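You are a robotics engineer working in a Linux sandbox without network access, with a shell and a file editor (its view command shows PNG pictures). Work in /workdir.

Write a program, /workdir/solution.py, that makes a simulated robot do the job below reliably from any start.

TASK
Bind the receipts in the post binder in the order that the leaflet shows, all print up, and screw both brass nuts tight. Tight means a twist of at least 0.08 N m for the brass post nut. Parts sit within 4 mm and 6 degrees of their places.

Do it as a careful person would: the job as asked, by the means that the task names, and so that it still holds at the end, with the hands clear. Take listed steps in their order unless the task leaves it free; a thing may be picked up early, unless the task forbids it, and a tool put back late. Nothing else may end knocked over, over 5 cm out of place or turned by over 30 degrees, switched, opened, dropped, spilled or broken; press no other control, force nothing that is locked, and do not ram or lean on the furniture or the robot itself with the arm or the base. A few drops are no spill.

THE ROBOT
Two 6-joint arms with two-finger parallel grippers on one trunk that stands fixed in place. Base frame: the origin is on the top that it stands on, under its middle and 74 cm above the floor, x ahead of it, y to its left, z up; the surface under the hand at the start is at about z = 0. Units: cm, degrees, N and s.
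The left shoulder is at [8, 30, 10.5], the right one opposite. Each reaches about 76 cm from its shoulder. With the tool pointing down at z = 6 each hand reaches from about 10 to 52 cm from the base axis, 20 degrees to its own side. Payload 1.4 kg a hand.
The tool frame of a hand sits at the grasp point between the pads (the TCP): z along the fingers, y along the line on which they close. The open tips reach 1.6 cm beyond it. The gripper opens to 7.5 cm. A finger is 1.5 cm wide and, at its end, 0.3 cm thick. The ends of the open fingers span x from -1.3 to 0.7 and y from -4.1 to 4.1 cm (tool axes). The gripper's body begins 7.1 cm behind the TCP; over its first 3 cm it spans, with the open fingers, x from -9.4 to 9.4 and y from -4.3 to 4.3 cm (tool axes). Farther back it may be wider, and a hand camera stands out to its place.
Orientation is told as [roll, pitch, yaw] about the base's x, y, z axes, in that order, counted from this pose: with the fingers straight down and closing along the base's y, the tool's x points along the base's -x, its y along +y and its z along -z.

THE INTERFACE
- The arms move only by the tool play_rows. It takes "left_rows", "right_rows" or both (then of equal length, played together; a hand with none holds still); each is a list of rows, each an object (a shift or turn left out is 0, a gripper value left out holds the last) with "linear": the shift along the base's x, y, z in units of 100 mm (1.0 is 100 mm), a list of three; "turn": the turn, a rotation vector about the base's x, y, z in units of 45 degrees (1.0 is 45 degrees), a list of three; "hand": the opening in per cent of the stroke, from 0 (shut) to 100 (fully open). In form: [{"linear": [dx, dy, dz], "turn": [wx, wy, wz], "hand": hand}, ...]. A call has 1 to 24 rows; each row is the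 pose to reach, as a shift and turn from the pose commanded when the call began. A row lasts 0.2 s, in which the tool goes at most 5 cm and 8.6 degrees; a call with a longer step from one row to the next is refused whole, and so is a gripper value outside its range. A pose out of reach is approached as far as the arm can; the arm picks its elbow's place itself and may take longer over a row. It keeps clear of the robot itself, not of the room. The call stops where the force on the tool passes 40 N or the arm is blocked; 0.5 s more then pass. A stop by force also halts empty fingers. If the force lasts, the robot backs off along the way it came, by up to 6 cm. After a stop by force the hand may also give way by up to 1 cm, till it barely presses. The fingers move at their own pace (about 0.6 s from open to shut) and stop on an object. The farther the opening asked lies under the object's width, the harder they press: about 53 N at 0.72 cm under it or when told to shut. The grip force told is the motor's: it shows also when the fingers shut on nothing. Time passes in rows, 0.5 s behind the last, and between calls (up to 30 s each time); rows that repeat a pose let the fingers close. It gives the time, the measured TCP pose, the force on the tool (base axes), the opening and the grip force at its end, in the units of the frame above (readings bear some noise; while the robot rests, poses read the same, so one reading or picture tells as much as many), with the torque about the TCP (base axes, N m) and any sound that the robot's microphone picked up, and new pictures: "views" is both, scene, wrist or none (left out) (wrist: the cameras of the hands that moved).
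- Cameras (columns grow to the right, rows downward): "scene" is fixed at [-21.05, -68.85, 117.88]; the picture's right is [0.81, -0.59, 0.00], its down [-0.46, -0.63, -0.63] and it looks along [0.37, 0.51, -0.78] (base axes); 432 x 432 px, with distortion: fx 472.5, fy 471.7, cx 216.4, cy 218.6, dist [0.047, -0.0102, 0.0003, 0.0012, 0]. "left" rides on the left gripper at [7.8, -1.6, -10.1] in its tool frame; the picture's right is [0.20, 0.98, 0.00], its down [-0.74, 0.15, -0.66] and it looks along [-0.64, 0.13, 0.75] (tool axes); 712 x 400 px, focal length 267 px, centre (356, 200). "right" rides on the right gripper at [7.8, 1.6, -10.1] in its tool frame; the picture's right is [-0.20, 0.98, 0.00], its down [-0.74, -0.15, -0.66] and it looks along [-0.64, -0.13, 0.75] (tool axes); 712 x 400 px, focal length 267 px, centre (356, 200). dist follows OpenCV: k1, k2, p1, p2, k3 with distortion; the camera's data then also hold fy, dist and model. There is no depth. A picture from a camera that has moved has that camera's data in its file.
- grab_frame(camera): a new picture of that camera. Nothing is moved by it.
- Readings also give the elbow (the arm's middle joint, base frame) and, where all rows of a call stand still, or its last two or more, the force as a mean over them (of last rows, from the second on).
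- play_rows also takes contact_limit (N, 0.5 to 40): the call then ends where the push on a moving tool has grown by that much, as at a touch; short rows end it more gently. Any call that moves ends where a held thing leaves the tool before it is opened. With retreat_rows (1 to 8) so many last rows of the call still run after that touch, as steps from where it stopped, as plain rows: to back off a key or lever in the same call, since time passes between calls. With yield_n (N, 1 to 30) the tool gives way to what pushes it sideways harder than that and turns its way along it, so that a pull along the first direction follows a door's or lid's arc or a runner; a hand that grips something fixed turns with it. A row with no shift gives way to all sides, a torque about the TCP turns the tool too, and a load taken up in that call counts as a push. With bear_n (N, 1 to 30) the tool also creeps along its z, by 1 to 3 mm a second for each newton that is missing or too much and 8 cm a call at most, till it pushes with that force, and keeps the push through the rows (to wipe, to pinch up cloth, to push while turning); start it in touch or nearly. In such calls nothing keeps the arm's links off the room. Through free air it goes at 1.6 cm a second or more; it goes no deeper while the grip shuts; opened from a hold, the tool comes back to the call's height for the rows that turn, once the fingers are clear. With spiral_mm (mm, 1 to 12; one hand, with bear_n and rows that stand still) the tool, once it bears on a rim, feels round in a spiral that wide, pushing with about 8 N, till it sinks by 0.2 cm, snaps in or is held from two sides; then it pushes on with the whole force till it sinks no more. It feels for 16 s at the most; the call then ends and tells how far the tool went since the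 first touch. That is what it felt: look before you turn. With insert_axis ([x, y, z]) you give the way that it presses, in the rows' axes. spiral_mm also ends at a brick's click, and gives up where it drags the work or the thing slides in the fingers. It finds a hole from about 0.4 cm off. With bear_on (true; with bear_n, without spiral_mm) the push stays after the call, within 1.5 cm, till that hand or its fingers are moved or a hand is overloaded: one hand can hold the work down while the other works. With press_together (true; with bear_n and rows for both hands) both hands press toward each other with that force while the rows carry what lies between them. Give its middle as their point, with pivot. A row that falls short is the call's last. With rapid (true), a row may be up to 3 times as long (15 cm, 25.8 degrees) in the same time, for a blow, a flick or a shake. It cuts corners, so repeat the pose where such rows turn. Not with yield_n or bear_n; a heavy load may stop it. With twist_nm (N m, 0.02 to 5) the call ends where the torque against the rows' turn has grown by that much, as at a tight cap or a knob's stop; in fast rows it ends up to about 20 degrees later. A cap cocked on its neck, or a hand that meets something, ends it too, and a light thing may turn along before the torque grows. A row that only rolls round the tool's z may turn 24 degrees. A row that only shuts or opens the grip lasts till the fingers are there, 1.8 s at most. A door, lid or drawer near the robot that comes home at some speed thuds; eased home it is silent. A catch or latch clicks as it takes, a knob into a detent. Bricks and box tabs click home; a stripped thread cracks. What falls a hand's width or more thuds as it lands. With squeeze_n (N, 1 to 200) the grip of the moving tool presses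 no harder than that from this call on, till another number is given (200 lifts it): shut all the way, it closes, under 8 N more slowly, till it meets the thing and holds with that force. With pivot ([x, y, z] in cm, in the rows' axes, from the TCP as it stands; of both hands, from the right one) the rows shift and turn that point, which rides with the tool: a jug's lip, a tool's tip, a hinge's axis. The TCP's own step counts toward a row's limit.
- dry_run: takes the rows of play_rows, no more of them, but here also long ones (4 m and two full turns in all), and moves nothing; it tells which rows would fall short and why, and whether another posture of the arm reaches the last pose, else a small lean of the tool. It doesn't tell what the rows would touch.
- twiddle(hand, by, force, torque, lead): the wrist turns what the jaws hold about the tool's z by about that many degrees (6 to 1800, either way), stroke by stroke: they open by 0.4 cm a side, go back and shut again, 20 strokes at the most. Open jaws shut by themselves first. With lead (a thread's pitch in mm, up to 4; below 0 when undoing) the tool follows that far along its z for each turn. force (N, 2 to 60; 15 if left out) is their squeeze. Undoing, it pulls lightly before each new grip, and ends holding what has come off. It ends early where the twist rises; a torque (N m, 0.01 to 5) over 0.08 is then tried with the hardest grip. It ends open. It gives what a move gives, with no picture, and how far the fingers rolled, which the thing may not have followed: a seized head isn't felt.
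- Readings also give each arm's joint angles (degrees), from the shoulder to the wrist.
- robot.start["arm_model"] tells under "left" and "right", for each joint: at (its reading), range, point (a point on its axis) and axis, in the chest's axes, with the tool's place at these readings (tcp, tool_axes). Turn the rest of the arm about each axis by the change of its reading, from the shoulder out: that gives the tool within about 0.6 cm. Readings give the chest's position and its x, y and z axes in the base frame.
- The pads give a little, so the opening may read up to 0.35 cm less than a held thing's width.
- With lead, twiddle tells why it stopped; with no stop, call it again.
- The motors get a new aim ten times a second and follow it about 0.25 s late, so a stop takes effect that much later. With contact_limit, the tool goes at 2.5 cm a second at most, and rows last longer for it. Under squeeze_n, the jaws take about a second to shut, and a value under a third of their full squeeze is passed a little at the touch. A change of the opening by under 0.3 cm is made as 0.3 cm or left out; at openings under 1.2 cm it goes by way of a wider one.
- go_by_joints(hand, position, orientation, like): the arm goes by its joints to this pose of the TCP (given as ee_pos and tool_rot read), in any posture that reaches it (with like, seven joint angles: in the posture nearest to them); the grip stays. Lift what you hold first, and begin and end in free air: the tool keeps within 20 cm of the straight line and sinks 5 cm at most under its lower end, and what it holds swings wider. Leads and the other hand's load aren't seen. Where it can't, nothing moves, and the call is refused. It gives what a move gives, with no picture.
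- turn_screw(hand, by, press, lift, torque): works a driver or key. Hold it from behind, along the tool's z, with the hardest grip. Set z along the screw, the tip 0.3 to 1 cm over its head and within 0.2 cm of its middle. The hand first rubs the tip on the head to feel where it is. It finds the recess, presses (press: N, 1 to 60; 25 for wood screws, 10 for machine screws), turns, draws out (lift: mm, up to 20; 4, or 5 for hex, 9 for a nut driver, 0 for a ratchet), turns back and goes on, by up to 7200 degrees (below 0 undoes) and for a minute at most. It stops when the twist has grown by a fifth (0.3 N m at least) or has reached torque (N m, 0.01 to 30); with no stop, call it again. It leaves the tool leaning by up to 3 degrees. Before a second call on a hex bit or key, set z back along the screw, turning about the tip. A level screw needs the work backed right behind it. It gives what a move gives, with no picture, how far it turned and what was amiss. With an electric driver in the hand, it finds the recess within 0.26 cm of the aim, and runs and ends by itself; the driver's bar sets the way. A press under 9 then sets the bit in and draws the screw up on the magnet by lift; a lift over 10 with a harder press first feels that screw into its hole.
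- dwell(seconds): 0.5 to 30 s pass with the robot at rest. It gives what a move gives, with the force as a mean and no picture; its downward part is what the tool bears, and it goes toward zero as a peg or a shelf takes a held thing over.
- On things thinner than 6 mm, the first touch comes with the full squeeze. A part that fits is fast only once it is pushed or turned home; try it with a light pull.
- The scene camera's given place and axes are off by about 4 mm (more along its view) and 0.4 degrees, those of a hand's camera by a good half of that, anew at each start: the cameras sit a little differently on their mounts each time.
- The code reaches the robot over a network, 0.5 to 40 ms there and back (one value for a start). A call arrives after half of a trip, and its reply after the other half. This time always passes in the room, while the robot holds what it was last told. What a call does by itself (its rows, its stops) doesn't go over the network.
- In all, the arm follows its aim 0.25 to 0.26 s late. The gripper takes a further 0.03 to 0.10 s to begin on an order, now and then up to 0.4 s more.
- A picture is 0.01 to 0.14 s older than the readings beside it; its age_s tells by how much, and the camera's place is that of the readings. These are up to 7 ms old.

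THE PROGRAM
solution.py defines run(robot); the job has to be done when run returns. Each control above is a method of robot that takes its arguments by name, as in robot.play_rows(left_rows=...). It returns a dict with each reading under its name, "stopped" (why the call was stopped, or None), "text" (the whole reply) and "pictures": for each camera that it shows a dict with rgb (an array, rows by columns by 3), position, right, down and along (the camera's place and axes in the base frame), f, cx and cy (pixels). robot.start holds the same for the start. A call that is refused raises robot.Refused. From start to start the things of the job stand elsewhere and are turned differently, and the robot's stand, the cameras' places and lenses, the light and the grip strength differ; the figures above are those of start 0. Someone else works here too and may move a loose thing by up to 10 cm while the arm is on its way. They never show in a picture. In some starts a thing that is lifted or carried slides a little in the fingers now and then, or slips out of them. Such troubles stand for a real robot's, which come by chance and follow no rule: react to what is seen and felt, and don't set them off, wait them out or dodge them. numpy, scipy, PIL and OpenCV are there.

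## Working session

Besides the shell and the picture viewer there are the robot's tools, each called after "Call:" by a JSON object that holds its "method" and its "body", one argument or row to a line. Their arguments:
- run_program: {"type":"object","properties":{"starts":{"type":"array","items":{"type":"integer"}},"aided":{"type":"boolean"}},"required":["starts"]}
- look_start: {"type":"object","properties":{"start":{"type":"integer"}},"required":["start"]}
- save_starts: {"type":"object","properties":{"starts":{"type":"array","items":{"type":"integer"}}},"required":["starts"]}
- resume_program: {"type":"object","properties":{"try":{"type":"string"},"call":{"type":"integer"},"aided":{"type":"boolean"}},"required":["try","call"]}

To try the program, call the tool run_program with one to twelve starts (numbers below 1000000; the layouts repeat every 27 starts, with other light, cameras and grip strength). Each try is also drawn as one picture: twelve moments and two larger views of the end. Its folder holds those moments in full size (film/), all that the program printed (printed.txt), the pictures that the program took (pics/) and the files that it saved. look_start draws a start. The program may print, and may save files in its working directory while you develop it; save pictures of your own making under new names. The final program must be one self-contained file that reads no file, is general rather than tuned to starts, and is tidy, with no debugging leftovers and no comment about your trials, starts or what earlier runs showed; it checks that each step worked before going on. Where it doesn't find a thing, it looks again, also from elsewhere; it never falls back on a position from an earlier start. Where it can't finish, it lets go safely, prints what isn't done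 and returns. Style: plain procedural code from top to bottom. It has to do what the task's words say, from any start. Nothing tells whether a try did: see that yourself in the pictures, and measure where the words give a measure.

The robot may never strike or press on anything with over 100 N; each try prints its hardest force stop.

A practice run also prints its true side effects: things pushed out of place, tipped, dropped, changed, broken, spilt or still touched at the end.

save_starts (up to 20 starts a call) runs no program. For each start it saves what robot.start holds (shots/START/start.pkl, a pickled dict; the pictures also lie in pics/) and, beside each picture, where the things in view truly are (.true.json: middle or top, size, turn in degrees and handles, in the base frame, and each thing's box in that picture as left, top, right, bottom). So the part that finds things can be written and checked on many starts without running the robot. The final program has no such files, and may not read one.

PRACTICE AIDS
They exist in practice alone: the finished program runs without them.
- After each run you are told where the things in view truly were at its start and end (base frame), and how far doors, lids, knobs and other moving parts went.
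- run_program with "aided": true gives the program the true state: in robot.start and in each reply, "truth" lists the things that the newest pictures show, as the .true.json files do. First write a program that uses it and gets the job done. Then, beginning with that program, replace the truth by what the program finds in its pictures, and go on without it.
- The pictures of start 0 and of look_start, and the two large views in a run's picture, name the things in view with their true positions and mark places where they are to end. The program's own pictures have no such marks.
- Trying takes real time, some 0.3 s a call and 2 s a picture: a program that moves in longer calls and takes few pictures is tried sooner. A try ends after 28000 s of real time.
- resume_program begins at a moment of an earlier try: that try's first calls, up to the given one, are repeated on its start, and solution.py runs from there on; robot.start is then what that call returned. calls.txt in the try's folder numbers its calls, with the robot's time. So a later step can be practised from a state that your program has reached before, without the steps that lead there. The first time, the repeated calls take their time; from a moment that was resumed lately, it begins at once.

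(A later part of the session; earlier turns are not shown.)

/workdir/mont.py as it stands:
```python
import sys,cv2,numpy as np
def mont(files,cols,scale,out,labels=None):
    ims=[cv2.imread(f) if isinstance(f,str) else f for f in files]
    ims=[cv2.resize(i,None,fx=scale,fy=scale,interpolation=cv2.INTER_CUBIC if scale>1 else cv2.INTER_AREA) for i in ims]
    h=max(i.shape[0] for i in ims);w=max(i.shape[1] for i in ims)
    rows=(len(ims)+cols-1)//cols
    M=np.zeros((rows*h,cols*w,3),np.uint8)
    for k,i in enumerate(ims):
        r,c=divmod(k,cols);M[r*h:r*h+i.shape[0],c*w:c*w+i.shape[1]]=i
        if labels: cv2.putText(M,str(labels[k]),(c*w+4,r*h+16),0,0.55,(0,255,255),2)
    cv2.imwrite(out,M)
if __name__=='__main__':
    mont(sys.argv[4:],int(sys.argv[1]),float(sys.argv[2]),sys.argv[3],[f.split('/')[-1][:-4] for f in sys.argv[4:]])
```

```bash
cd /workdir; cat src/c_find.py src/d_plan.py
```

```text
# ---------------------------------------------------------------- finding things

STACK = [colour + kind for colour in ORDER for kind in (" card", " bundle")] + ["cover", "strip"]
NUTS = ["first nut", "second nut"]
METAL_KINDS = ("nut", "strip")
LEAFLET_FOOT, LEAFLET_HALF = 54.0, 22.0  # the leaflet stands behind the binder and leans away from it
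RIGHT_END, LEFT_END = -54.0, 50.0  # this job's part of the table, counted from the binder

things = {}  # the poses of the loose things whose places are known, and of the board
bound = []  # the things that are on the posts, from the bottom up


def kind_of(name):
    return name if name in SHAPES else name.split()[-1]


def shape_of(name):
    return SHAPES[kind_of(name)]


def lying_heights(kind):
    """The heights at which a thing's top may be, the likelier first."""
    height = SHAPES[kind]["size"][2]
    return [height] if kind in ("board", "bundle", "nut") else [height + REST_TOP, height]


def turned_round(shape, pose):
    return pose @ shift(x=shape["middle"]) @ turn(z=180) @ shift(x=-shape["middle"])


def marks(view, kind, pose):
    """How plainly the holes or studs that tell a thing's way round show at this pose."""
    if kind == "board":
        return stud_glint(view, pose)
    return hole_contrast(view, pose, [np.zeros(3)] if kind == "nut" else SHAPES[kind]["holes"])


def recognise(view, kind, guess, expected=False):
    """Fits a thing of this kind near a rough pose, or gives None.  Of a thing that is expected there, less need be in view."""
    shape = SHAPES[kind]
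    painted = shape["colour"] in HUES
    if painted and not shows_colour(view, shape, guess, 1):
        return None
    spread = {"nut": [1, 1, 0.2, 1, 1, 0.1], "strip": [1, 1, 0.7, 1, 3, 5]}.get(kind, [1, 1, 1, 4, 4, 5])
    found = fit(view, shape, guess, spread)
    other = turned_round(shape, found["pose"])
    if painted and marks(view, kind, other) > max(marks(view, kind, found["pose"]), 0.4):
        found = fit(view, shape, other, spread, (4,))
    if found["agree"] < 0.78 or found["seen"] < (0.45 if expected else 0.6) or marks(view, kind, found["pose"]) < (0.25 if expected else 0.4):
        return None
    return found if not painted or shows_colour(view, shape, found["pose"], 1 if expected else 2) else None


def in_work_area(point):
    """Whether a point lies on the part of the table that belongs to this job, in front of the leaflet."""
    if "middle" not in room:
        return point[0] > 0
    aside = point[1] - room["middle"]
    return 0 < point[0] < (LEAFLET_FOOT if abs(aside) < LEAFLET_HALF - 3 else 72) and RIGHT_END < aside < LEFT_END


def is_taken(pose, name=None):
    """Whether another thing is known to lie at this pose."""
    return any(apart(pose, place) < (2.0 if other in NUTS else 3.0) for other, place in things.items() if other != name)


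def name_for(view, kind, found):
    """Which of the job's things a sighting is, or None."""
    if kind == "bundle":
        colour = band_colour(view, found["pose"])
        return colour and colour + " bundle"
    if kind == "nut":
        if is_taken(found["pose"]) or any(apart(found["pose"], place) < 2.5 for place in room["no nut"]):
            return None
        return next((name for name in NUTS if name in missing()), None)
    return kind


def lose(name, place):
    things.pop(name, None)
    room["lost at"][name] = place[:2, 3]


def missing():
    return [name for name in ["board"] + STACK + NUTS if name not in things and name not in bound]


def take_stock(view):
    """Notes where those things lie that the picture shows and whose places are not known, and where one seems to lie."""
    middle = view["pose"][:3, 3] + 22 * view["pose"][:3, 2]
    for kind in dict.fromkeys(kind_of(name) for name in missing()):
        top = lying_heights(kind)[0]
        for guess in candidates(view, SHAPES[kind], top, middle, 26, 2 if "card" in kind else 5):
            if not in_work_area(guess[:3, 3]) or "board" in things and apart(guess, things["board"]) < 4:
                continue
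            found = recognise(view, kind, guess)
            if found is None:
                if kind not in METAL_KINDS and shows_colour(view, SHAPES[kind], guess, 1):
                    room["hints"].append((kind, guess))
                continue
            name = name_for(view, kind, found)
            if name not in missing():
                continue
            if kind not in METAL_KINDS and name not in room["moved"]:
                learn_offsets(view, found, top)
            things[name] = levelled(found["pose"], top)
            if name == "board":
                room.setdefault("middle", things[name][1, 3])
                if "cover" in things and apart(things["cover"], things[name]) < 4:
                    del things["cover"]
            elif top > REST_TOP and name not in room["moved"]:
                room["rests"].setdefault(name, things[name])


def find_again(view, name, radius):
    """The pose of a thing that the picture shows near where it was last seen, or None."""
    kind, last = kind_of(name), things[name]
    top = last[2, 3]
    for guess in [last] + sorted(candidates(view, SHAPES[kind], top, last[:3, 3], radius), key=lambda pose: apart(pose, last)):
        if kind != "nut" and abs(wrap(yaw_of(guess) - yaw_of(last))) > 90:
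            guess = turned_round(SHAPES[kind], guess)
        found = recognise(view, kind, guess, expected=apart(guess, last) < 3.5)
        if found is None or is_taken(found["pose"], name) or kind == "bundle" and name_for(view, kind, found) != name:
            continue
        if kind == "nut":
            return levelled(found["pose"], top)
        top = min(lying_heights(kind), key=lambda height: abs(height - found["pose"][2, 3]) - 0.5 * (abs(height - top) < 0.5))
        learn_offsets(view, found, top)
        return levelled(found["pose"], found["pose"][2, 3])
    return None


# ---------------------------------------------------------------- ways through the room

BOARD_TOP = SHAPES["board"]["size"][2]
CRUISE = 13.5
FINGERS = np.array([(x, y, z) for x in (-1, 0.6) for y in (-3.9, -2, 0, 2, 3.9) for z in (FINGER_END, -2.5)])
PALM = np.array([(x, y, -7.1) for x in (-9.4, -6, -3, 0, 3) for y in (-4.3, 0, 4.3)]
                + [(x, y, z) for x, z in ((9.4, -8.7), (10.8, -10.4), (6.2, -11.5)) for y in (-3.8, 0, 3.8)])
BODY = np.vstack([FINGERS, PALM])
PILLARS = [(6, 30, 7.4, 17), (6, -30, 7.4, 17), (0, 0, 6.0, 200)]  # the robot's own shoulders and trunk: x, y, radius, height


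def shoulder_of(hand):
    return np.array([6.0, 30 * SIDE[hand]])


def other_than(hand):
    return "left" if hand == "right" else "right"


def bearing_of(hand, point):
    """The direction of a point from a shoulder, and its distance."""
    x, y = point[:2] - shoulder_of(hand)
    return np.degrees(np.arctan2(y, x)), np.hypot(x, y)


def nearest_hand(point):
    return min(SIDE, key=lambda hand: abs(bearing_of(hand, point)[1] - 24))


def stack_height():
    """The height of what is on the posts, above the board."""
    return sum(shape_of(name)["size"][2] for name in bound if name not in NUTS)


def footprint(name):
    length, width, height = shape_of(name)["size"]
    ends = (-length / 2, length / 2 + 1.4 * ("card" in name))
    return np.array([(x, y, -height) for x in np.linspace(*ends, 7) for y in (-width / 2, 0, width / 2)])


def gap_to(points, pose, name):
    """How far, seen from above, a set of points, or each of many, is from a thing."""
    shape = shape_of(name)
    local = carry(inverse(pose), points)[..., :2] - [shape["middle"], 0]
    return (np.abs(local) - np.array(shape["size"][:2]) / 2).max(axis=-1).min(axis=-1)


def is_clear(points, floor=-1.0, at_binder=False):
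    """Whether a set of points, or each of many, keeps off the table, the robot's trunk, the leaflets and the binder."""
    x, y, z = np.moveaxis(points, -1, 0)
    hit = z < floor
    for middle_x, middle_y, radius, height in PILLARS:
        hit |= (np.hypot(x - middle_x, y - middle_y) < radius) & (z < height)
    aside = y - room["middle"] if "middle" in room else 0
    hit |= ((np.abs(aside) < LEAFLET_HALF) | (aside < RIGHT_END - 3) | (aside > LEFT_END + 5)) & (x > LEAFLET_FOOT - 0.5 + z / 2)
    if "board" in things and not at_binder:
        along, across, up = np.moveaxis(carry(inverse(things["board"]), points), -1, 0)
        margin = 0.3 if floor < 0 else 2.5
        hit |= (np.abs(along - 0.7) < 7.3 + margin) & (np.abs(across) < 2.8 + margin) & (up < stack_height() + 1)
        hit |= (np.hypot(np.abs(along) - 4, across - 1.7) < 1.7 + margin) & (up < POST_TOP + 0.3)
    return ~hit.any(axis=-1)


def leaned(hand, pose):
    """The pose, with the fingers tilted away from the shoulder as far as it takes to reach it; or None."""
    outward = bearing_of(hand, pose[:3, 3])[0]
    for lean in range(0, 42, 2):
        tilted = turn(z=outward) @ turn(y=-lean) @ turn(z=-outward) @ pose
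        tilted[:3, 3] = pose[:3, 3]
        if leeway(joints_for(hand, tilted)) > 1.5:
            return tilted
    return None


def raised(hand, q, height, furthest):
    """Joint readings for the tool at this height above where it is at q, drawn in as far as need be."""
    pose = forward(hand, q + arms[hand]["offset"])
    outward = pose[:2, 3] - shoulder_of(hand)
    radius = np.linalg.norm(outward)
    for inward in np.arange(max(radius - furthest, 0), 45, 2.0):
        higher = leaned(hand, shift(*-outward / radius * inward, max(height - pose[2, 3], 0)) @ pose)
        if higher is not None and np.linalg.norm(turn_of(higher @ inverse(pose))) < 5 + inward:
            return joints_for(hand, higher)
    return q


def travel(hand, pose, opening=None):
    """Takes the tool to a pose in free air, by the lowest way that keeps it and what it holds clear of things."""
    arm = arms[hand]
    first, last = arm["q"], reach(hand, pose)
    points = BODY if arm["holds"] is None else np.vstack([BODY, carry(arm["grasped"], footprint(arm["holds"]))])
    up, down = (raised(hand, q, CRUISE, 99) for q in (first, last))
    out, back = (raised(hand, q, CRUISE + 1, 30) for q in (first, last))
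    ways = []
    for stops in ([], [down], [up], [up, down], [up, out, back, down]):
        corners = [first, *stops, last]
        path = [q for a, b in zip(corners, corners[1:]) if np.abs(a - b).max() > 0.01 for q in joint_line(hand, a, b)]
        ways.append((sum(not is_clear(carry(forward(hand, q + arm["offset"]), points), floor=2.8) for q in path[1:-2]), path))
    if not follow(hand, min(ways, key=lambda way: way[0])[1], opening):
        raise Trouble("a move was stopped")


def facing(hand, bearing, radius, height, lean=0):
    """The pose with the tool at this bearing and distance from the shoulder."""
    return shift(*shoulder_of(hand), height) @ turn(z=bearing) @ shift(x=radius) @ turn(y=-lean) @ DOWN


def make_way_for(hand):
    """Moves the other arm aside."""
    other = other_than(hand)
    beside = SIDE[other] * room.get("middle", 0) + 25
    aside = leaned(other, facing(other, SIDE[other] * np.clip(np.degrees(np.arctan2(beside, 19)), 0, 70), 19, 13))
    if np.linalg.norm((tool_pose(other) - aside)[:3, 3]) > 5:
        travel(other, aside)


def look_at(hand, point, height=1.0):
    """Takes a picture from where a point at this height shows best, just short of the shut fingers."""
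    bearing, choices = bearing_of(hand, point)[0], []
    for radius in range(16, 56, 2):
        pose = leaned(hand, facing(hand, bearing, radius, 12.5 + height / 5, -10 * (radius < 18)))
        if pose is not None and (radius == 16 or is_clear(carry(shift(x=2) @ pose, BODY))):
            _, down, along = carry(inverse(pose @ arms[hand]["mount"]), [*point[:2], height])
            choices.append((abs(np.degrees(np.arctan2(down, along)) + 19), pose))
    make_way_for(hand)
    travel(hand, min(choices, key=lambda choice: choice[0])[1], opening=0)
    return look(hand)


def likely_place(name):
    """Where to look first: where a thing was lost, else on its side of the binder."""
    aside = 0 if name in ("board", "strip") else -24 if kind_of(name) in ("bundle", "nut") else 28
    return room["lost at"].get(name, np.array([36, room.get("middle", 0) + aside]))


def survey(wanted, most=30):
    """Looks over the table, at the most promising places first, until it is known where these things are."""
    visited = []
    for _ in range(most):
        sought = [name for name in missing() if name in wanted]
        if not sought:
            return
        kinds = [kind_of(name) for name in sought]
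        hints = [pose[:2, 3] for kind, pose in room["hints"] if kind in kinds
                 and all(gap_to(pose[None, :3, 3], place, name) > 0.5 for name, place in things.items())]
        grid = [np.array([x, room.get("middle", 0) + y]) for x in (15, 30, 45, 58) for y in range(-45, 46, 15)]
        places = [(place, 0) for place in grid] + [(place, 25) for place in hints]
        places += [(room["lost at"][name], 40) for name in sought if name in room["lost at"]]
        choices = []
        for place, promise in places:
            gaps = np.linalg.norm(np.reshape(visited, (-1, 2)) - place, axis=1)
            if in_work_area(place) and not (gaps < 5).any():
                far = min(np.linalg.norm(place - likely_place(name)) for name in sought)
                choices.append((0.7 * far + np.maximum(24 - gaps, 0).sum() - promise, place))
        if not choices:
            return
        visited.append(min(choices, key=lambda choice: choice[0])[1])
        room["hints"] = [hint for hint in room["hints"] if np.linalg.norm(hint[1][:2, 3] - visited[-1]) > 5]
        take_stock(look_at(nearest_hand(visited[-1]), visited[-1]))


# ---------------------------------------------------------------- choosing a grip

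LEANS = (0, 8, 16, 24, 32, 38, 42, -10, -20)
RELAY = 16  # what laying a thing down on its way costs, in the units of strain


def opening_for(name):
    return min(shape_of(name)["size"][1] + 2.4, 7.5)


def grip_on(name, spin, lean, along=0.0):
    """The tool's pose in a thing's frame.  It leans about the line on which the fingers close."""
    depth = shape_of(name)["depth"] - (0 if name in NUTS else 0.75 * abs(np.sin(np.radians(lean))))
    return shift(along, 0, -depth) @ turn(z=spin) @ turn(y=-lean) @ DOWN @ shift(-FINGER_MIDDLE, 0, -FINGER_END)


def spins_for(name):
    """The ways round in which the hand can take a thing, as far as they differ."""
    return (0, 180) if len(shape_of(name)["spins"]) == 1 else (0,)


def alike(name, poses):
    """For a pose, or for each of many, the poses in which a thing looks the same."""
    return poses[..., None, :, :] @ np.array([turn(z=spin) for spin in shape_of(name)["spins"]])


def strain(hand, name, poses, grip, lifts=(0, 3), at_binder=False, least=3.0):
    """How awkward a thing is to hold with this grip at each of these poses and so far above them; infinite if it can't be."""
    tools = poses @ grip
    room_left = np.min([leeway(joints_for(hand, shift(z=lift) @ tools)) for lift in lifts], axis=0)
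    cost = 60 / np.clip(room_left, 1, 20) + np.abs(joints_for(hand, tools)[..., 5]) / 50
    reach_out = opening_for(name) / 2 + 0.3
    palm = carry_each(tools, PALM)
    possible = (room_left > least) & is_clear(palm, at_binder=at_binder)
    possible &= is_clear(carry_each(tools, FINGERS * [1, reach_out / 3.9, 1]), at_binder=at_binder)
    if not at_binder:
        tips = carry_each(tools, [(x, y, FINGER_END) for x in (-1, 0.6) for y in (-reach_out, reach_out)])
        gap = np.min([gap_to(tips, things[other], other) for other in things if other != name], axis=0)
        cost += 60 * np.clip(0.6 - gap, 0, 1) + 8 * np.maximum(3.5 - palm[..., 2].min(axis=-1), 0)
    return np.where(possible, cost, np.inf)


def easiest(hand, name, pose, grip, **options):
    """The least strain of a grip among the poses that are like this one, and that pose."""
    poses = alike(name, pose)
    costs = strain(hand, name, poses, grip, **options)
    return costs.min(), poses[costs.argmin()]


def setbacks(name, hand, grip):
    """What it costs that a grip has failed before."""
    return 12 * sum(failed[:2] == (name, hand) and np.allclose(failed[2], grip) for failed in room["failed"])


def seat_of(name):
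    """A thing's pose in the binder's frame when it has gone down the posts; a nut's when it starts on its stud."""
    if name in NUTS:
        return shift(*POSTS[NUTS.index(name)]) @ shift(z=POST_TOP - BOARD_TOP + 0.85)
    return shift(0, 1.7 * (name == "strip"), stack_height() + shape_of(name)["size"][2])


def rise_to_tips(name):
    """How far above its seat a thing is when it touches the tips of the studs."""
    return POST_TOP - BOARD_TOP + shape_of(name)["size"][2] - seat_of(name)[2, 3]


def grips_for_binder(name):
    """The grips with which a hand can put a thing on the posts: cost, hand, grip and the thing's pose on the binder."""
    choices = []
    for hand in SIDE:
        binder = arms[hand].get("binder", things["board"])
        for spin in spins_for(name):
            for lean in LEANS:
                grip = grip_on(name, spin, lean)
                cost, pose = easiest(hand, name, binder @ seat_of(name), grip, lifts=(0.3, rise_to_tips(name) + 1.6), at_binder=True, least=4)
                if cost < np.inf:
                    choices.append((cost + abs(lean) / 2 + lean ** 2 / 40 + setbacks(name, hand, grip), hand, grip, inverse(binder) @ pose))
    return sorted(choices, key=lambda choice: choice[0])


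def grips_for_moving(name):
    """The grips with which a hand can lift a thing from where it lies: cost, hand and grip.  A far one may be taken askew."""
    length, width, _ = shape_of(name)["size"]
    alongs = (0,) if name in NUTS else np.array([0, -0.2, 0.2, -0.37, 0.37]) * length
    for skews in (0,), (-12, 12) if width > 5 else ():
        choices = []
        for hand, spin in itertools.product(SIDE, spins_for(name)):
            grips = [(abs(lean) / 3 + 2 * abs(along) + abs(skew) / 2, grip_on(name, spin + skew, lean, along))
                     for lean, along, skew in itertools.product(LEANS, alongs, skews)]
            grips = [(cost + easiest(hand, name, things[name], grip)[0] + setbacks(name, hand, grip), hand, grip) for cost, grip in grips]
            choices += [choice for choice in sorted(grips, key=lambda choice: choice[0])[:4] if choice[0] < np.inf]
        if choices:
            break
    return choices


def free_spots(name, near):
    """Poses on the bare table where a thing could be laid down, and for each the cost of its narrowness and its distance from a point."""
    others = [(pose, other) for other, pose in things.items() if other != name] + [(pose, "cover") for pose in room["rests"].values()]
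    yaws = range(0, 360 // len(shape_of(name)["spins"]), 20)
    spots = np.array([shift(x, room["middle"] + y, shape_of(name)["size"][2]) for x in range(12, 51, 2) for y in range(-48, 21, 2)])
    spots = (spots[:, None] @ np.array([turn(z=yaw) for yaw in yaws])).reshape(-1, 4, 4)
    points = carry_each(spots, footprint(name))
    gap = np.min([gap_to(points, *other) for other in others], axis=0)
    free = is_clear(points) & (gap > 1.4) & (points[..., 0].min(axis=-1) > 9) & (points[..., 0].max(axis=-1) < LEAFLET_FOOT - 2)
    return spots[free], 4 * np.maximum(4.5 - gap[free], 0) + 0.1 * np.linalg.norm(spots[free, :2, 3] - near, axis=1)


def plan_relay(name, binder_grips):
    """The cost, hand, grip and spot with which to move a thing on its way to the binder.  The cost is infinite if there is none."""
    spots, narrowness = free_spots(name, things[name][:2, 3])

    def holding(hand, grip, least):
        return strain(hand, name, alike(name, spots), grip, least=least)

    onward = narrowness + np.min([cost + holding(hand, grip, 6).min(axis=1) for cost, hand, grip, _ in binder_grips[:5]], axis=0)
    plain = [holding(hand, grip_on(name, spin, lean), 6).min(axis=1) for hand in SIDE for spin in spins_for(name) for lean in (0, 16)]
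    again = np.min([costs + (costs + onward).min(initial=np.inf) for costs in plain], axis=0)
    onward = np.minimum(onward, narrowness + again + RELAY)
    best = (np.inf, None, None, None)
    for cost, hand, grip in grips_for_moving(name) if len(spots) else []:
        costs = cost + holding(hand, grip, 4) + onward[:, None] + RELAY
        best = min(best, (costs.min(), hand, grip, alike(name, spots).reshape(-1, 4, 4)[costs.argmin()]), key=lambda plan: plan[0])
    return best


def plan_binding(name, binder_grips):
    """The cost, hand, grip and seat with which to put a thing straight on the posts."""
    plans = [(cost + easiest(hand, name, things[name], grip)[0], hand, grip, seat) for cost, hand, grip, seat in binder_grips]
    return min(plans, key=lambda plan: plan[0])
```

```bash
cd /workdir; cat src/e_task.py
```

```text
# ---------------------------------------------------------------- picking up and laying down

def over(hand, tool, height):
    """The pose so far above this one, leaning if it has to."""
    pose = leaned(hand, shift(z=height) @ tool)
    if pose is None:
        raise Trouble("a pose is out of reach")
    return pose


def ahead_of(hand, pose):
    """The pose a little higher from which the approach to this one begins."""
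    return forward(hand, reach(hand, pose) - RUN_UP * [0, 1, 0.5, 0, 0, 0] + arms[hand]["offset"])


def locate(hand, name):
    """Looks at a thing from well above, and notes its pose."""
    seen = find_again(look_at(hand, things[name][:3, 3]), name, 14)
    if seen is None:
        lose(name, things[name])
        raise Trouble("it is not where it was")
    things[name] = seen


def close_in(hand, name, grip):
    """Goes over a thing and looks until its pose is known from near by.  Gives the tool's pose on it."""
    moved = np.inf
    for _ in range(5):
        cost, pose = easiest(hand, name, things[name], grip, least=1)
        if cost == np.inf:
            raise Trouble("another grip is needed")
        if moved < 1.3:
            return pose @ grip
        above = over(hand, pose @ grip, 4.5)
        travel(hand, ahead_of(hand, above), opening_for(name))
        approach(hand, reach(hand, above), learn=0.7)
        seen = find_again(look(hand), name, 8)
        note("close", name, seen, things[name])
        if seen is None:
            locate(hand, name)
            travel(hand, ahead_of(hand, above), opening_for(name))
        else:
            things[name] = seen
        moved = np.linalg.norm((things[name] - pose)[:3, 3])
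    raise Trouble("its place is not clear")


def has_hold(hand, name):
    """Whether the fingers are as far apart as they are on this thing."""
    width = shape_of(name)["size"][1]
    return width - 0.5 < arms[hand]["width"] < width * 1.15 + 0.1


def pick(hand, name, grip):
    """Takes a thing with this grip and lifts it a little."""
    arm = arms[hand]
    room["trying"] = (name, hand, grip)
    tool = close_in(hand, name, grip)
    pose = tool @ inverse(grip)
    on_table = shape_of(name)["depth"] > pose[2, 3] - 0.3
    for _ in range(3):
        approach(hand, reach(hand, tool), learn=0 if on_table else 0.4)
        if abs((tool_pose(hand) - tool)[2, 3] + 0.05) < (0.5 if on_table else 0.14):
            break
    set_fingers(hand, 0)
    note("gripped", name, tool, hand)
    if not has_hold(hand, name):
        raise Trouble("the fingers missed it")
    arm["holds"], arm["grasped"] = name, inverse(tool_pose(hand)) @ pose
    room["moved"].add(name)
    lose(name, pose)
    slide(hand, over(hand, tool, 4.5))
    see_held(hand)


def see_held(hand):
    """Measures how the held thing sits in the fingers, where it may have slid.  False if the picture does not tell."""
    arm = arms[hand]
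    name = arm["holds"]
    if not has_hold(hand, name):
        raise Trouble("it slipped out of the fingers")
    view, expected, fits = look(hand), tool_pose(hand) @ arm["grasped"], []
    spread = [0.3, 0.3, 0.3, 2, 2, 0.1] if name in NUTS else [1, 0.3, 0.5, 2, 4, 3]
    for slid in (0, -0.3, 0.3) if name in NUTS else (0, -0.9, 0.9, -1.8, 1.8):
        fits.append(fit(view, shape_of(name), expected @ shift(x=slid), spread))
        if fits[-1]["agree"] > 0.9:
            break
    found = max(fits, key=lambda one: one["agree"])
    note("held", name, found, expected)
    if found["agree"] > 0.6:
        arm["grasped"] = inverse(tool_pose(hand)) @ found["pose"]
    return found["agree"] > 0.6


def fingertip_depth(hand):
    """How far the fingertips reach below the bottom of what they hold, if they do."""
    arm = arms[hand]
    tips = carry(inverse(arm["grasped"]), [(-0.95, 0, FINGER_END), (0.55, 0, FINGER_END)])
    return max(-tips[:, 2].min() - shape_of(arm["holds"])["size"][2], 0)


def lay_down(hand, spot):
    """Lays what the hand holds on the table at this pose."""
    arm = arms[hand]
    name, tool = arm["holds"], shift(z=fingertip_depth(hand)) @ spot @ inverse(arm["grasped"])
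    above = over(hand, tool, 4.5)
    travel(hand, above)
    if not has_hold(hand, name):
        raise Trouble("it slipped out of the fingers")
    approach(hand, reach(hand, tool), learn=0)
    set_fingers(hand, opening_for(name))
    arm["holds"], things[name] = None, spot
    slide(hand, above)


def relay(name, binder_grips, plan):
    """Moves a thing to a spot from which it is easier to take.  If the spot is narrow, its neighbours are looked at first."""
    _, hand, grip, spot = plan
    points = carry(spot, footprint(name))
    neighbours = [other for other in things if other not in (name, "board") and gap_to(points, things[other], other) < 4]
    if neighbours:
        view = look_at(hand, spot[:3, 3])
        for other in neighbours:
            seen = find_again(view, other, 3)
            things[other] = things[other] if seen is None else seen
        _, hand, grip, spot = min(plan_relay(name, binder_grips), (1e3, hand, grip, spot), key=lambda choice: choice[0])
    note("relay", name, hand, grip, spot)
    make_way_for(hand)
    pick(hand, name, grip)
    lay_down(hand, spot)


def draw_in(name):
    """Draws a thing that lies too far off for any grip nearer, with the shut fingers behind it."""
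    hand = nearest_hand(things[name][:3, 3])
    locate(hand, name)
    pose, (length, width, _) = things[name], shape_of(name)["size"]
    away = np.sign(pose[:2, 1] @ (pose[:2, 3] - shoulder_of(hand)))
    way, hooks = shift(*pose[:3, 1] * away * -10), []
    for along, lean in itertools.product(np.linspace(-0.38, 0.38, 5) * length, range(0, 44, 2)):
        behind = carry(pose, [along, away * (width / 2 + 2.4), 0])
        hook = facing(hand, *bearing_of(hand, behind), 0.75 * np.sin(np.radians(lean)), lean) @ shift(-FINGER_MIDDLE, 0, -FINGER_END)
        if leeway(joints_for(hand, shift(z=2) @ hook)) > 1 and is_clear(carry(hook, BODY * [1, 0.6, 1]), floor=-3):
            hooks.append((lean + 2 * abs(along), hook))
    if not hooks:
        raise Trouble("it is out of reach")
    hook = min(hooks, key=lambda choice: choice[0])[1]
    note("draw in", name, hook, way)
    travel(hand, over(hand, hook, 4), opening=0)
    lose(name, way @ pose)
    slide(hand, shift(z=-0.2) @ hook, step=0.8)
    slide(hand, way @ shift(z=-0.2) @ hook, step=0.7)
    slide(hand, shift(*pose[:3, 1] * away * 2) @ way @ shift(z=4) @ hook)


# ---------------------------------------------------------------- the binder

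HOVER = 0.6  # the gap between a thing and the studs before it is dipped onto them
STUD = [(0.85, 0.25), (0.1, 0.25), (0.0, 0.17)]  # a stud's radius at depths below its tip
CAPTURE = 0.055  # about how far off a hole may be and still go down its post
DRIFT = 0.07  # how far a dip takes the tool towards the shoulder


def see_top(view, guess, names):
    """The binder's pose, from the topmost sheet, if the picture shows it with these things on the posts; else None."""
    sheets = [name for name in names if kind_of(name) not in METAL_KINDS]
    top = sheets[-1] if sheets else "board"
    shape, height = dict(shape_of(top), holes=[]), sum(shape_of(name)["size"][2] for name in sheets)
    expected = levelled(guess, BOARD_TOP + height)
    for rough in [expected] + candidates(view, shape, expected[2, 3], expected[:3, 3], 13, 2):
        if abs(wrap(yaw_of(rough) - yaw_of(guess))) > 90:
            rough = turned_round(shape, rough)
        found = fit(view, shape, rough, [1, 1, 0.7, 2, 2, 5])
        note("top", top, found, expected)
        if found["agree"] < 0.7 or found["seen"] < 0.4 or not shows_colour(view, shape, found["pose"], 1):
            continue
        if ("bundle" not in top or name_for(view, "bundle", found) in (top, None)) and learn_offsets(view, found, BOARD_TOP + height):
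            return levelled(found["pose"], found["pose"][2, 3] - height)
    return None


def see_binder(view, guess, names):
    """The binder's exact pose, if the picture shows it with these things on the posts; else None."""
    binder = see_top(view, guess, names)
    bare = [number for number, name in enumerate(NUTS) if name not in names]
    if binder is not None and bare:
        binder = find_studs(view, binder, bare)
    if binder is not None and "strip" in names:
        expected = binder @ shift(0, 1.7, sum(shape_of(name)["size"][2] for name in STACK))
        found = fit(view, dict(SHAPES["strip"], holes=[]), expected, [0.1, 0.1, 0.1, 1, 1, 1], (3,))
        note("top", "strip", found, expected)
        if found["agree"] < 0.4 or names[-1] in NUTS and see_nut(view, binder, names[-1]) is None:
            return None
    return binder


def see_nut(view, binder, name):
    """The pose of a nut on its post, or None if the picture shows none there."""
    post = binder @ shift(*POSTS[NUTS.index(name)])
    heights = np.linspace(stack_height() + 1.3, seat_of(name)[2, 3] + 0.4, 4)
    fits = [fit(view, SHAPES["nut"], post @ shift(z=z), [0.15, 0.15, 0.3, 1, 1, 0.1], (4,)) for z in heights]
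    found = max(fits, key=lambda one: one["agree"])
    note("top", name, found, post)
    return found["pose"] if found["agree"] > 0.6 else None


def find_stud(view, binder, post):
    """By how many pixels a stud's outline lies off its expected place, and how plainly it shows there."""
    rings = [circle(post + [0, 0, POST_TOP - BOARD_TOP - below], radius, 24)[0] for below, radius in STUD]
    at = pixels(view, carry(binder, np.vstack(rings)))
    across = circle(np.zeros(3), 1, 360)[1][:, :2]
    border = at[(across @ at.T).argmax(axis=1)]
    lengths = np.cumsum(np.linalg.norm(border - np.roll(border, 1, axis=0), axis=1))
    even = np.linspace(lengths[0], lengths[-1], 36, endpoint=False)
    border, across = (np.stack([np.interp(even, lengths, column) for column in values.T], axis=1) for values in (border, across))
    steps = np.arange(-6, 6.1, 0.25)
    shifts = np.array([(u, v) for u in steps for v in steps])
    inside, outside, beyond = (sample(view["rgb"], shifts[:, None] + border + k * across) for k in (-1.0, 1.0, 2.4))
    contrast = np.tanh(np.linalg.norm(inside - outside, axis=2) / 70) - 0.6 * np.tanh(np.linalg.norm(outside - beyond, axis=2) / 70)
    score = contrast.mean(axis=1) * sample(view["clear"], border[None]).min()
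    return shifts[score.argmax()], score.max()


def find_studs(view, binder, studs):
    """The binder's pose made exact by those of these studs that show, or None if none does."""
    shifts, scores = map(np.array, zip(*(find_stud(view, binder, post) for post in POSTS[studs])))
    plain = scores > 0.3
    middles = POSTS[studs][plain] + [0, 0, POST_TOP - BOARD_TOP - 0.4]
    if not plain.any():
        note("studs", "", np.ravel(shifts), scores)
        return None
    seen = (pixels(view, carry(binder, middles)) + shifts[plain]).ravel()
    step = solve(lambda trial: 2 * (pixels(view, carry(binder @ nudge(trial), middles)).ravel() - seen), np.zeros(6),
                 [0.2, 0.2, 0.1, 0.01, 0.01, 1.0 if len(middles) == 2 else 0.2], scale=5)[0]
    note("studs", "", np.ravel(shifts), scores, step[[0, 1, 2, 5]])
    return binder @ nudge(step)


def keep_station(hand, binder):
    """Notes the binder's pose together with the arm's corrections, which hold best round there."""
    arm = arms[hand]
    arm["binder"] = things["board"] = binder
    arm["station"] = {key: arm[key] for key in ("offset", "doubt", "seen_at", "bias")}


def measure_binder(hand, tool, opening, names):
    """Measures the binder with the empty hand at this pose in the binder's frame.  False unless it bears just these things."""
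    arm = arms[hand]
    binder = arm.get("binder")
    arm.update(arm.get("station", {}))
    for _ in range(4):
        if binder is None:
            view = look_at(hand, things["board"][:3, 3], BOARD_TOP + stack_height())
            arm["doubt"] = arm["doubt"] + np.eye(6) * 0.3 ** 2
            binder = see_top(view, things["board"], names)
        if binder is None:
            return False
        pose = over(hand, binder @ tool, 0)
        travel(hand, ahead_of(hand, pose), opening)
        approach(hand, reach(hand, pose))
        seen = see_binder(look(hand), binder, names)
        if seen is not None:
            keep_station(hand, seen)
            if np.linalg.norm((seen - binder)[:3, 3]) < 1.0:
                return True
        binder = seen
    return False


def thread(hand, seat):
    """Gets the held thing's holes over the studs, trying about until it sinks."""
    arm = arms[hand]
    name = arm["holds"]
    arm.update(arm["station"])
    touching = arm["binder"] @ seat @ shift(z=rise_to_tips(name))
    holes = np.zeros((1, 3)) if name in NUTS else shape_of(name)["holes"]
    travel(hand, over(hand, touching @ inverse(arm["grasped"]), HOVER + 1.7))
    # The belief tells for each of the errors how likely it is that the thing has to be aimed that far off.
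    steps = np.arange(-0.45, 0.46, 0.03)
    errors = np.array([(x, y) for x in steps for y in steps])
    expected = arm.setdefault("aim off", DRIFT * turn(z=bearing_of(hand, touching[:3, 3])[0])[:2, 0])

    def nearness(offset, spread):
        return np.exp(-((errors - offset) ** 2).sum(axis=1) / (2 * spread ** 2))

    belief = nearness(expected, 0.06) + 0.03 * nearness(expected, 0.18)
    for _ in range(14):
        if not see_held(hand):
            raise Trouble("it is not to be seen in the fingers")
        chances = np.array([belief @ nearness(error, CAPTURE) for error in errors])
        q = reach(hand, shift(*errors[chances.argmax()]) @ touching @ inverse(arm["grasped"]))
        for _ in range(4):
            approach(hand, q - shoulder_turn(hand, q, HOVER), learn=0.4)
            gap = (tool_pose(hand) @ arm["grasped"] - touching)[2, 3]
            landing = forward(hand, arm["q"] + arm["offset"] + shoulder_turn(hand, arm["q"], gap)) @ arm["grasped"]
            offset = (carry(landing, holes) - carry(touching, holes))[:, :2].mean(axis=0)
            if gap > 0.2 and belief @ nearness(offset, CAPTURE) > 0.55 * chances.max():
                break
        dip(hand, gap + 1.0)
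        sunk = (touching - tool_pose(hand) @ arm["grasped"])[2, 3]
        first = sunk
        if sunk > 0.5 and name not in NUTS:
            dip(hand, 1.2)
            sunk = (touching - tool_pose(hand) @ arm["grasped"])[2, 3]
        note("dip", name, offset, expected, gap, first, sunk, hand)
        if sunk > (0.3 if name in NUTS else min(1.45, rise_to_tips(name) - 0.45)):
            arm["aim off"] = 0.65 * expected + 0.35 * offset
            return
        belief = belief * (1 - 0.75 * nearness(offset, CAPTURE)) * (1 if sunk > 0.5 else 1 - 0.8 * nearness(offset, 0.12))
        dip(hand, -sunk - HOVER - 0.8)
    raise Trouble("the holes do not find the studs")


def lower(hand, seat):
    """Carries the held thing down the posts, lets go and rises again."""
    arm = arms[hand]
    name, depth = arm["holds"], fingertip_depth(hand)
    tool = arm["binder"] @ seat @ shift(z=depth + 0.2 if depth > 0 else -0.1) @ inverse(arm["grasped"])
    behind = -carry(inverse(tool) @ arm["binder"], POSTS + [0, 0, POST_TOP - BOARD_TOP])[:, 2].min()
    if name not in NUTS:
        slide(hand, shift(z=max(behind - 6.5, 0)) @ tool, step=0.8)
    note("lowered", name, tool)
    set_fingers(hand, opening_for(name))
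    arm["holds"] = None
    lose(name, arm["binder"])
    slide(hand, over(hand, tool, rise_to_tips(name) + HOVER + 0.8))


def viewpoint_for(name, grip, seat):
    return seat @ shift(z=rise_to_tips(name) + HOVER + 0.8) @ grip


def bind(name):
    """Takes a thing one step towards its place on the posts."""
    grips = grips_for_binder(name)
    if not grips:
        raise Trouble("the binder is out of reach")
    if name not in things and np.linalg.norm(likely_place(name) - things["board"][:2, 3]) < 6 and name in room["moved"]:
        _, hand, grip, seat = grips[0]
        make_way_for(hand)
        if measure_binder(hand, viewpoint_for(name, grip, seat), opening_for(name), bound + [name]):
            bound.append(name)
            return
    survey([name])
    if name not in things:
        raise Trouble("it is not to be found")
    cost, hand, grip, seat = plan_binding(name, grips)
    plan = plan_relay(name, grips) if cost > grips[0][0] + RELAY + 9 else (np.inf,)
    if plan[0] < cost:
        relay(name, grips, plan)
    elif cost == np.inf:
        draw_in(name)
    else:
        note("plan", name, hand, grip, seat)
        make_way_for(hand)
        room["trying"] = (name, hand, grip)
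        if not measure_binder(hand, viewpoint_for(name, grip, seat), opening_for(name), bound):
            raise Trouble("the binder is not to be seen")
        pick(hand, name, grip)
        thread(hand, seat)
        lower(hand, seat)
        binder = see_binder(look(hand), arms[hand]["binder"], bound + [name])
        if binder is not None:
            keep_station(hand, binder)
            bound.append(name)
    room.pop("trying", None)


def recover():
    """After trouble: lays down what a hand still holds, and lifts the hands clear."""
    room["failed"].append(room.pop("trying", (None,) * 3))
    for hand, arm in arms.items():
        name = arm["holds"]
        if name is not None and not has_hold(hand, name):
            lose(name, tool_pose(hand))
            arm["holds"] = name = None
        if name is None and arm["width"] > 0.5:
            set_fingers(hand, min(arm["width"] + 1.7, 7.5))
        at_posts = not is_clear(carry(tool_pose(hand), BODY) - [0, 0, 1], floor=-3)
        slide(hand, over(hand, tool_pose(hand), max((12 if at_posts else 7) - tool_pose(hand)[2, 3], 0)))
        if name is not None:
            spots, narrowness = free_spots(name, np.array([25, 15 * SIDE[hand]]))
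            spots = alike(name, spots)
            costs = strain(hand, name, spots, inverse(arm["grasped"]), least=4) + narrowness[:, None]
            if costs.size and costs.min() < np.inf:
                lay_down(hand, spots.reshape(-1, 4, 4)[costs.argmin()])


def prepare(robot):
    start_arms(robot)
    room.update({"moved": set(), "rests": {}, "no nut": [], "lost at": {}, "hints": [], "failed": []})
    for hand in SIDE:
        take_stock(make_view(hand, robot.start["pictures"][hand]))
    for hand in SIDE:
        slide(hand, leaned(hand, shift(z=3) @ tool_pose(hand)))
        travel(hand, forward(hand, raised(hand, arms[hand]["q"], CRUISE + 1, 19) + arms[hand]["offset"]))
```

```bash
cd /workdir; cat dev.py mk r1.py s1.py s2.py; cat dv.py; cat nt; ls
```

```text
# ---- DEV
import pickle, time, traceback, json
FIRST = {}
np.set_printoptions(precision=2, suppress=True, linewidth=200)
TRUTH = {}
LOG = []
class Spy:
    def __init__(s, r):
        s.r = r; s.start = r.start; s.n = 0; s.note(r.start); s.last = r.start
    def note(s, reply):
        for t in reply.get('truth') or []:
            if 'nut' not in t['name']: TRUTH[t['name']] = t
        for t in reply.get('truth') or []:
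            key = (t['name'], len([k for k in FIRST if k[0] == t['name'] and np.linalg.norm(np.subtract(FIRST[k]['centre'], t['centre'])) > 1]) if 'nut' in t['name'] else 0)
            if key not in FIRST and not room.get('moved'): FIRST[key] = t; json.dump(list(FIRST.values()), open('layout.json', 'w'))
        if reply.get('truth'):
            TRUTH['nuts'] = [t for t in reply['truth'] if 'nut' in t['name']]
    def __getattr__(s, name):
        def call(**k):
            reply = getattr(s.r, name)(**k); s.n += 1; s.note(reply)
            if name not in ('grab_frame', 'dry_run'): s.last = reply
            extra = [l for l in reply['text'].split('\n') if not l.startswith(('left', 'right', 'chest', 'time_s', 'stops so far'))]
            if name not in ('grab_frame', 'dry_run') and (extra or reply['stopped']): say('   !!', name, reply['stopped'], extra)
            return reply
        return call
OUT = open('notes.txt', 'w')
def say(*a):
    R = room.get('robot'); print('[%d %.0fs]' % (R.n, R.last['time_s']) if R else '', *a, file=OUT, flush=True)
_look = look
def look(hand):
    import sys
    v = _look(hand); a = arms[hand]
    LOG.append(dict(n=room['robot'].n, hand=hand, q=v['q'], offset=a['offset'].copy(), doubt=a['doubt'].copy(), width=a['width'], tag=sys._getframe(1).f_code.co_name, truth=dict(TRUTH),
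                    things=dict(things), bound=list(bound), holds=a['holds'], grasped=a.get('grasped'), binder=a.get('binder')))
    pickle.dump(LOG, open('log.pkl', 'wb'))
    return v
def tname(name):
    return {'board': 'binder back board', 'cover': 'binder front cover', 'strip': 'steel clamp strip'}.get(name, name.replace(' card', ' tab card').replace(' bundle', ' banded receipt bundle'))
def show(name):
    if 'nut' in name: return ' '.join(f"N{t['centre']} y{t['yaw']} t{t['tilt']} z{t['foot_top_z']}" for t in TRUTH.get('nuts', []))
    t = TRUTH.get(tname(name)); return f"T{t['centre'][:2]} y{t['yaw']} t{t['tilt']} z{t['foot_top_z']}" if t else ''
def pp(p): return f"{p[:3,3]} {turn_of(p @ DOWN if p[2,2] < 0 else p)}"
def force(hand):
    r = room['robot'].last; return f"F {r[hand+'_ft_force']} T {r[hand+'_torque']} w {r[hand+'_gripper_width']} g {r[hand+'_grasp_force']}"
def note(tag, name, *a):
    if tag in ('top', 'held'):
        e = inverse(a[1]) @ a[0]['pose']; say(tag, name, 'ag %.2f seen %.2f' % (a[0]['agree'], a[0]['seen']), 'd', pp(e), show(name), show('board') if tag == 'top' and name != 'board' else '')
    elif tag in ('plan', 'relay'):
        g = a[1]; say('==', tag, name, a[0], 'flip' if g[0, 0] > 0 else 'straight', 'lean %.0f' % np.degrees(np.arcsin(g[0, 2] * -np.sign(g[0, 0]))), 'along %.0f' % g[0, 3], pp(a[2]), 'from', pp(things[name]))
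    elif tag == 'dip':
        say(tag, a[0], 'exp', a[1], 'gap %.2f first %.2f sunk %.2f' % a[2:5], force(a[5]) if name in NUTS + ['strip'] else '')
    elif tag == 'close':
        say(tag, name, None if a[0] is None else pp(inverse(a[1]) @ a[0]), show(name))
    elif tag == 'gripped':
        say(tag, (tool_pose(a[1]) - a[0])[:3, 3], force(a[1]))
    elif tag == 'lowered':
        h = [h for h in arms if arms[h]['holds']][0]; say(tag, (tool_pose(h) - a[0])[:3, 3], force(h))
    else: say(tag, name, *[pp(x) if getattr(x, 'shape', 0) == (4, 4) else np.round(x, 2) if not isinstance(x, str) else x for x in a])
def checkpoint():
    pickle.dump((arms, things, bound, {k: v for k, v in room.items() if k != 'robot'}), open('state_%d.pkl' % room['robot'].n, 'wb'))
def restore(robot, run, n):
    start_arms(Spy(robot)); room['robot'].n = n
    a, t, b, r = pickle.load(open(f'/workdir/runs/{run}/state_{n}.pkl', 'rb')); arms.update(a); things.update(t); bound[:] = b; room.update(r)
#!/bin/bash
cd /workdir; cat src/[a-e]_*.py dev.py "$@" > solution.py; python3 -m py_compile solution.py
def run(robot):
    t0 = time.time(); prepare(Spy(robot)); survey(['board']); say('board', len(LOG)); survey(missing(), 16); say('surveyed', len(LOG), missing(), '%.0f s' % (time.time() - t0), 'cpu %.0f' % time.process_time())
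    troubles = 0
    for name in STACK + NUTS[:1]:
        for _ in range(7):
            checkpoint()
            try: bind(name)
            except Trouble as e:
                say('TROUBLE', name, e); troubles += 1
                try: recover()
                except Trouble as e: say('TROUBLE in recover', e)
            if name in bound or troubles > 7: break
        if name not in bound: break
    checkpoint(); say('end %.0f s' % (time.time() - t0), 'cpu %.0f' % time.process_time(), len(bound))
def on_nut(centre, yaw):
    return lying(*centre, yaw) @ grip_on("first nut", 0, 0)

def stroke_yaws(hand, centre):
    yaws = np.arange(360, -360, -6)
    q = joints_for(hand, np.array([on_nut(centre, yaw) for yaw in yaws]))
    runs = [list(run) for fine, run in itertools.groupby(range(len(yaws)), lambda k: leeway(q[k]) > 4) if fine]
    return yaws[max(runs, key=len)]

def nut_seen(hand, centre):
    f = fit(look(hand), SHAPES['nut'], shift(*centre), [.4, .4, .3, 1, 1, .1], (8, 5))
    return f

def run(robot):
    restore(robot, '018_start38', 747); name = 'first nut'; hand = 'left'; arm = arms[hand]
    centre = see_nut(look(hand), arm['binder'], name)[:3, 3]
    yaws = stroke_yaws(hand, centre); say(yaws[0], yaws[-1], centre)
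    travel(hand, over(hand, on_nut(centre, yaws[0]), 2.5), 5.0)
    for k in range(17):
        approach(hand, reach(hand, on_nut(centre + [0, 0, 2.0 * (k == 0)], yaws[0])), learn=.4)
        f = nut_seen(hand, centre); say('start', k, 'ag %.2f seen %.2f' % (f['agree'], f['seen']), f['pose'][:3, 3], f['pose'][:3, 3] - centre, show(name)[-45:], show('board'))
        if f['agree'] > .6: centre = f['pose'][:3, 3]
        if k == 0: approach(hand, reach(hand, on_nut(centre, yaws[0])), learn=.4)
        set_fingers(hand, 0, 12); say('   shut', force(hand), (tool_pose(hand) - on_nut(centre, yaws[0]))[:3, 3])
        path = [reach(hand, on_nut(centre - [0, 0, .08 * (yaws[0] - y) / 360], y)) for y in yaws[1:]]
        ok = follow(hand, path, twist_nm=.12, squeeze_n=12)
        say('   turned', ok, (arm['q'] - path[-1]), force(hand), 'yaw %.0f' % yaw_of(tool_pose(hand) @ DOWN), room['robot'].last['text'][-200:].replace('\n', '|') if not ok else '')
        set_fingers(hand, 5.0)
        f = nut_seen(hand, centre); say('   end', 'ag %.2f seen %.2f' % (f['agree'], f['seen']), f['pose'][:3, 3] - centre, show(name)[-45:], show('board'))
        now = wrap(yaw_of(tool_pose(hand) @ DOWN) - yaws); at = np.abs(now).argmin()
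        follow(hand, [reach(hand, on_nut(centre + [0, 0, .3], y)) for y in yaws[:at][::-1]])
        checkpoint()
    slide(hand, shift(z=4) @ tool_pose(hand))
def on_nut(centre, yaw):
    return lying(*centre, yaw) @ grip_on("first nut", 0, 0)

def stroke_yaws(hand, centre):
    yaws = np.arange(360, -360, -6)
    q = joints_for(hand, np.array([on_nut(centre, yaw) for yaw in yaws]))
    runs = [list(run) for fine, run in itertools.groupby(range(len(yaws)), lambda k: leeway(q[k]) > 4) if fine]
    return yaws[max(runs, key=len)]

def nut_seen(hand, centre):
    f = fit(look(hand), SHAPES['nut'], shift(*centre), [.4, .4, .3, 1, 1, .1], (8, 5))
    return f

def run(robot):
    restore(robot, '019_start38', 832); name = 'first nut'; hand = 'left'; arm = arms[hand]
    centre = np.array([34., 42.59, 8.69])
    yaws = stroke_yaws(hand, centre); say(yaws[0], yaws[-1], centre)
    for k, (sq, tw, n) in enumerate([(20, .08, 99), (20, .08, 99), (20, .15, 10), (30, .15, 10), (30, None, 4), (200, .15, 10), (200, .3, 10), (200, .6, 10), (200, None, 5)]):
        approach(hand, reach(hand, on_nut(centre, yaws[0])), learn=.4)
        f = nut_seen(hand, centre)
        if f['agree'] > .6: centre = f['pose'][:3, 3]
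        set_fingers(hand, 0, sq); say(sq, tw, 'shut', force(hand), (tool_pose(hand) - on_nut(centre, yaws[0]))[:3, 3])
        path = [reach(hand, on_nut(centre - [0, 0, .08 * (yaws[0] - y) / 360], y)) for y in yaws[1:n]]
        ok = follow(hand, path, squeeze_n=sq, **({'twist_nm': tw} if tw else {}))
        say('   turned', ok, (arm['q'] - path[-1])[5], force(hand), 'yaw %.0f' % yaw_of(tool_pose(hand) @ DOWN), [k for k in room['robot'].last if 'sound' in k])
        set_fingers(hand, 5.0)
        f = nut_seen(hand, centre); say('   end', show(name)[-45:], show('board'))
        now = wrap(yaw_of(tool_pose(hand) @ DOWN) - yaws); at = np.abs(now).argmin()
        if at: follow(hand, [reach(hand, on_nut(centre + [0, 0, .3], y)) for y in yaws[:at][::-1]])
    slide(hand, shift(z=4) @ tool_pose(hand))
    say(room['robot'].last.keys())
import importlib.util,pickle,sys,glob,json,numpy as np,cv2,types,time,os
np.set_printoptions(precision=2,suppress=True,linewidth=200)
S=types.ModuleType('S')
exec(compile(''.join(open(f).read() for f in sorted(glob.glob('/workdir/src/[a-y]_*.py'))),'sol','exec'),S.__dict__)
S.note=lambda *a:None
from mont import mont
def dots(im,view,P,col=(255,255,0),sc=1,o=(0,0)):
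    for u in S.pixels(view,P):
        if abs(u).max()<2000: cv2.circle(im,tuple(np.int32(((u-o+.5)*sc-.5)*8)),5,col,-1,cv2.LINE_AA,3)
def draw(im,view,shape,pose,col=(255,255,0),sc=1,o=(0,0)):
    p,_=S.outline(shape,S.carry(S.inverse(pose),view['pose'][:3,3]),'both')
    if len(shape['holes']): p=np.vstack([p,S.hole_rims(shape)[0]])
    dots(im,view,S.carry(pose,p),col,sc,o)
def bgr(view): return np.uint8(np.clip(view['rgb'][...,::-1],0,255)).copy()
def crop(v,x0,y0,x1,y1,sc): return cv2.resize(v['raw'][y0:y1,x0:x1,::-1],None,fx=sc,fy=sc,interpolation=cv2.INTER_CUBIC)
def views_of(run,want=lambda e:True):
    d=glob.glob(f'/workdir/runs/{run}*')[0]
    L=pickle.load(open(d+'/log.pkl','rb'))
    fs=sorted((f for f in glob.glob(d+'/pics/*.png') if not os.path.basename(f).startswith('000')),key=lambda f:int(os.path.basename(f).split('_')[0]))
    S.start_arms(types.SimpleNamespace(start=pickle.load(open('/workdir/shots/0/start.pkl','rb'))))
    for e,f in zip(L,fs[len(fs)-len(L):] if len(fs)>=len(L) else fs):
        if not want(e): continue
        a=S.arms[e['hand']];a.update({k:e[k] for k in('q','offset','doubt','width','holds','grasped')})
        S.things.clear();S.things.update(e['things']);S.bound[:]=e['bound']
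        pic=json.load(open(f[:-4]+'.json'));pic['rgb']=cv2.imread(f)[...,::-1]
        v=S.make_view(e['hand'],pic);v['log']=e;v['raw']=pic['rgb'];v['file']=f
        yield v
#!/bin/bash
# nt RUN lo hi [maxlines]: notes between calls
grep -v "None \['stops so far" /workdir/runs/$1*/notes.txt | awk -v lo=$2 -v hi=$3 '{n=substr($1,2)+0; if(n>=lo&&n<=hi) print}' | sed 's/ [0-9]*s\]/]/; s/  */ /g' | cut -c1-${5:-170} | head -${4:-40}
__pycache__
colours.pkl
dev.py
dv.py
e1.py
e2.py
e3.py
e4.py
e5.py
e6.py
e7.py
lay.py
layouts
mk
mont.py
nt
off1.py
off2.py
off3.py
pics
pics.py
r1.py
runs
s1.py
s2.py
s3.py
s3p.py
s4.py
s5.py
shots
solution.py
src
src_v1
start0
sum.py
t1.py
t10.py
t11.py
t12.py
t13.py
t14.py
t15.py
t16.py
t17.py
t18.py
t19.py
t2.py
t20.py
t21.py
t22.py
t23.py
t24.py
t25.py
t3.py
t4.py
t5.py
t6.py
t7.py
t8.py
t9.py
truths.py
v
why.py
x1.py
xlib.py
xv.py
```

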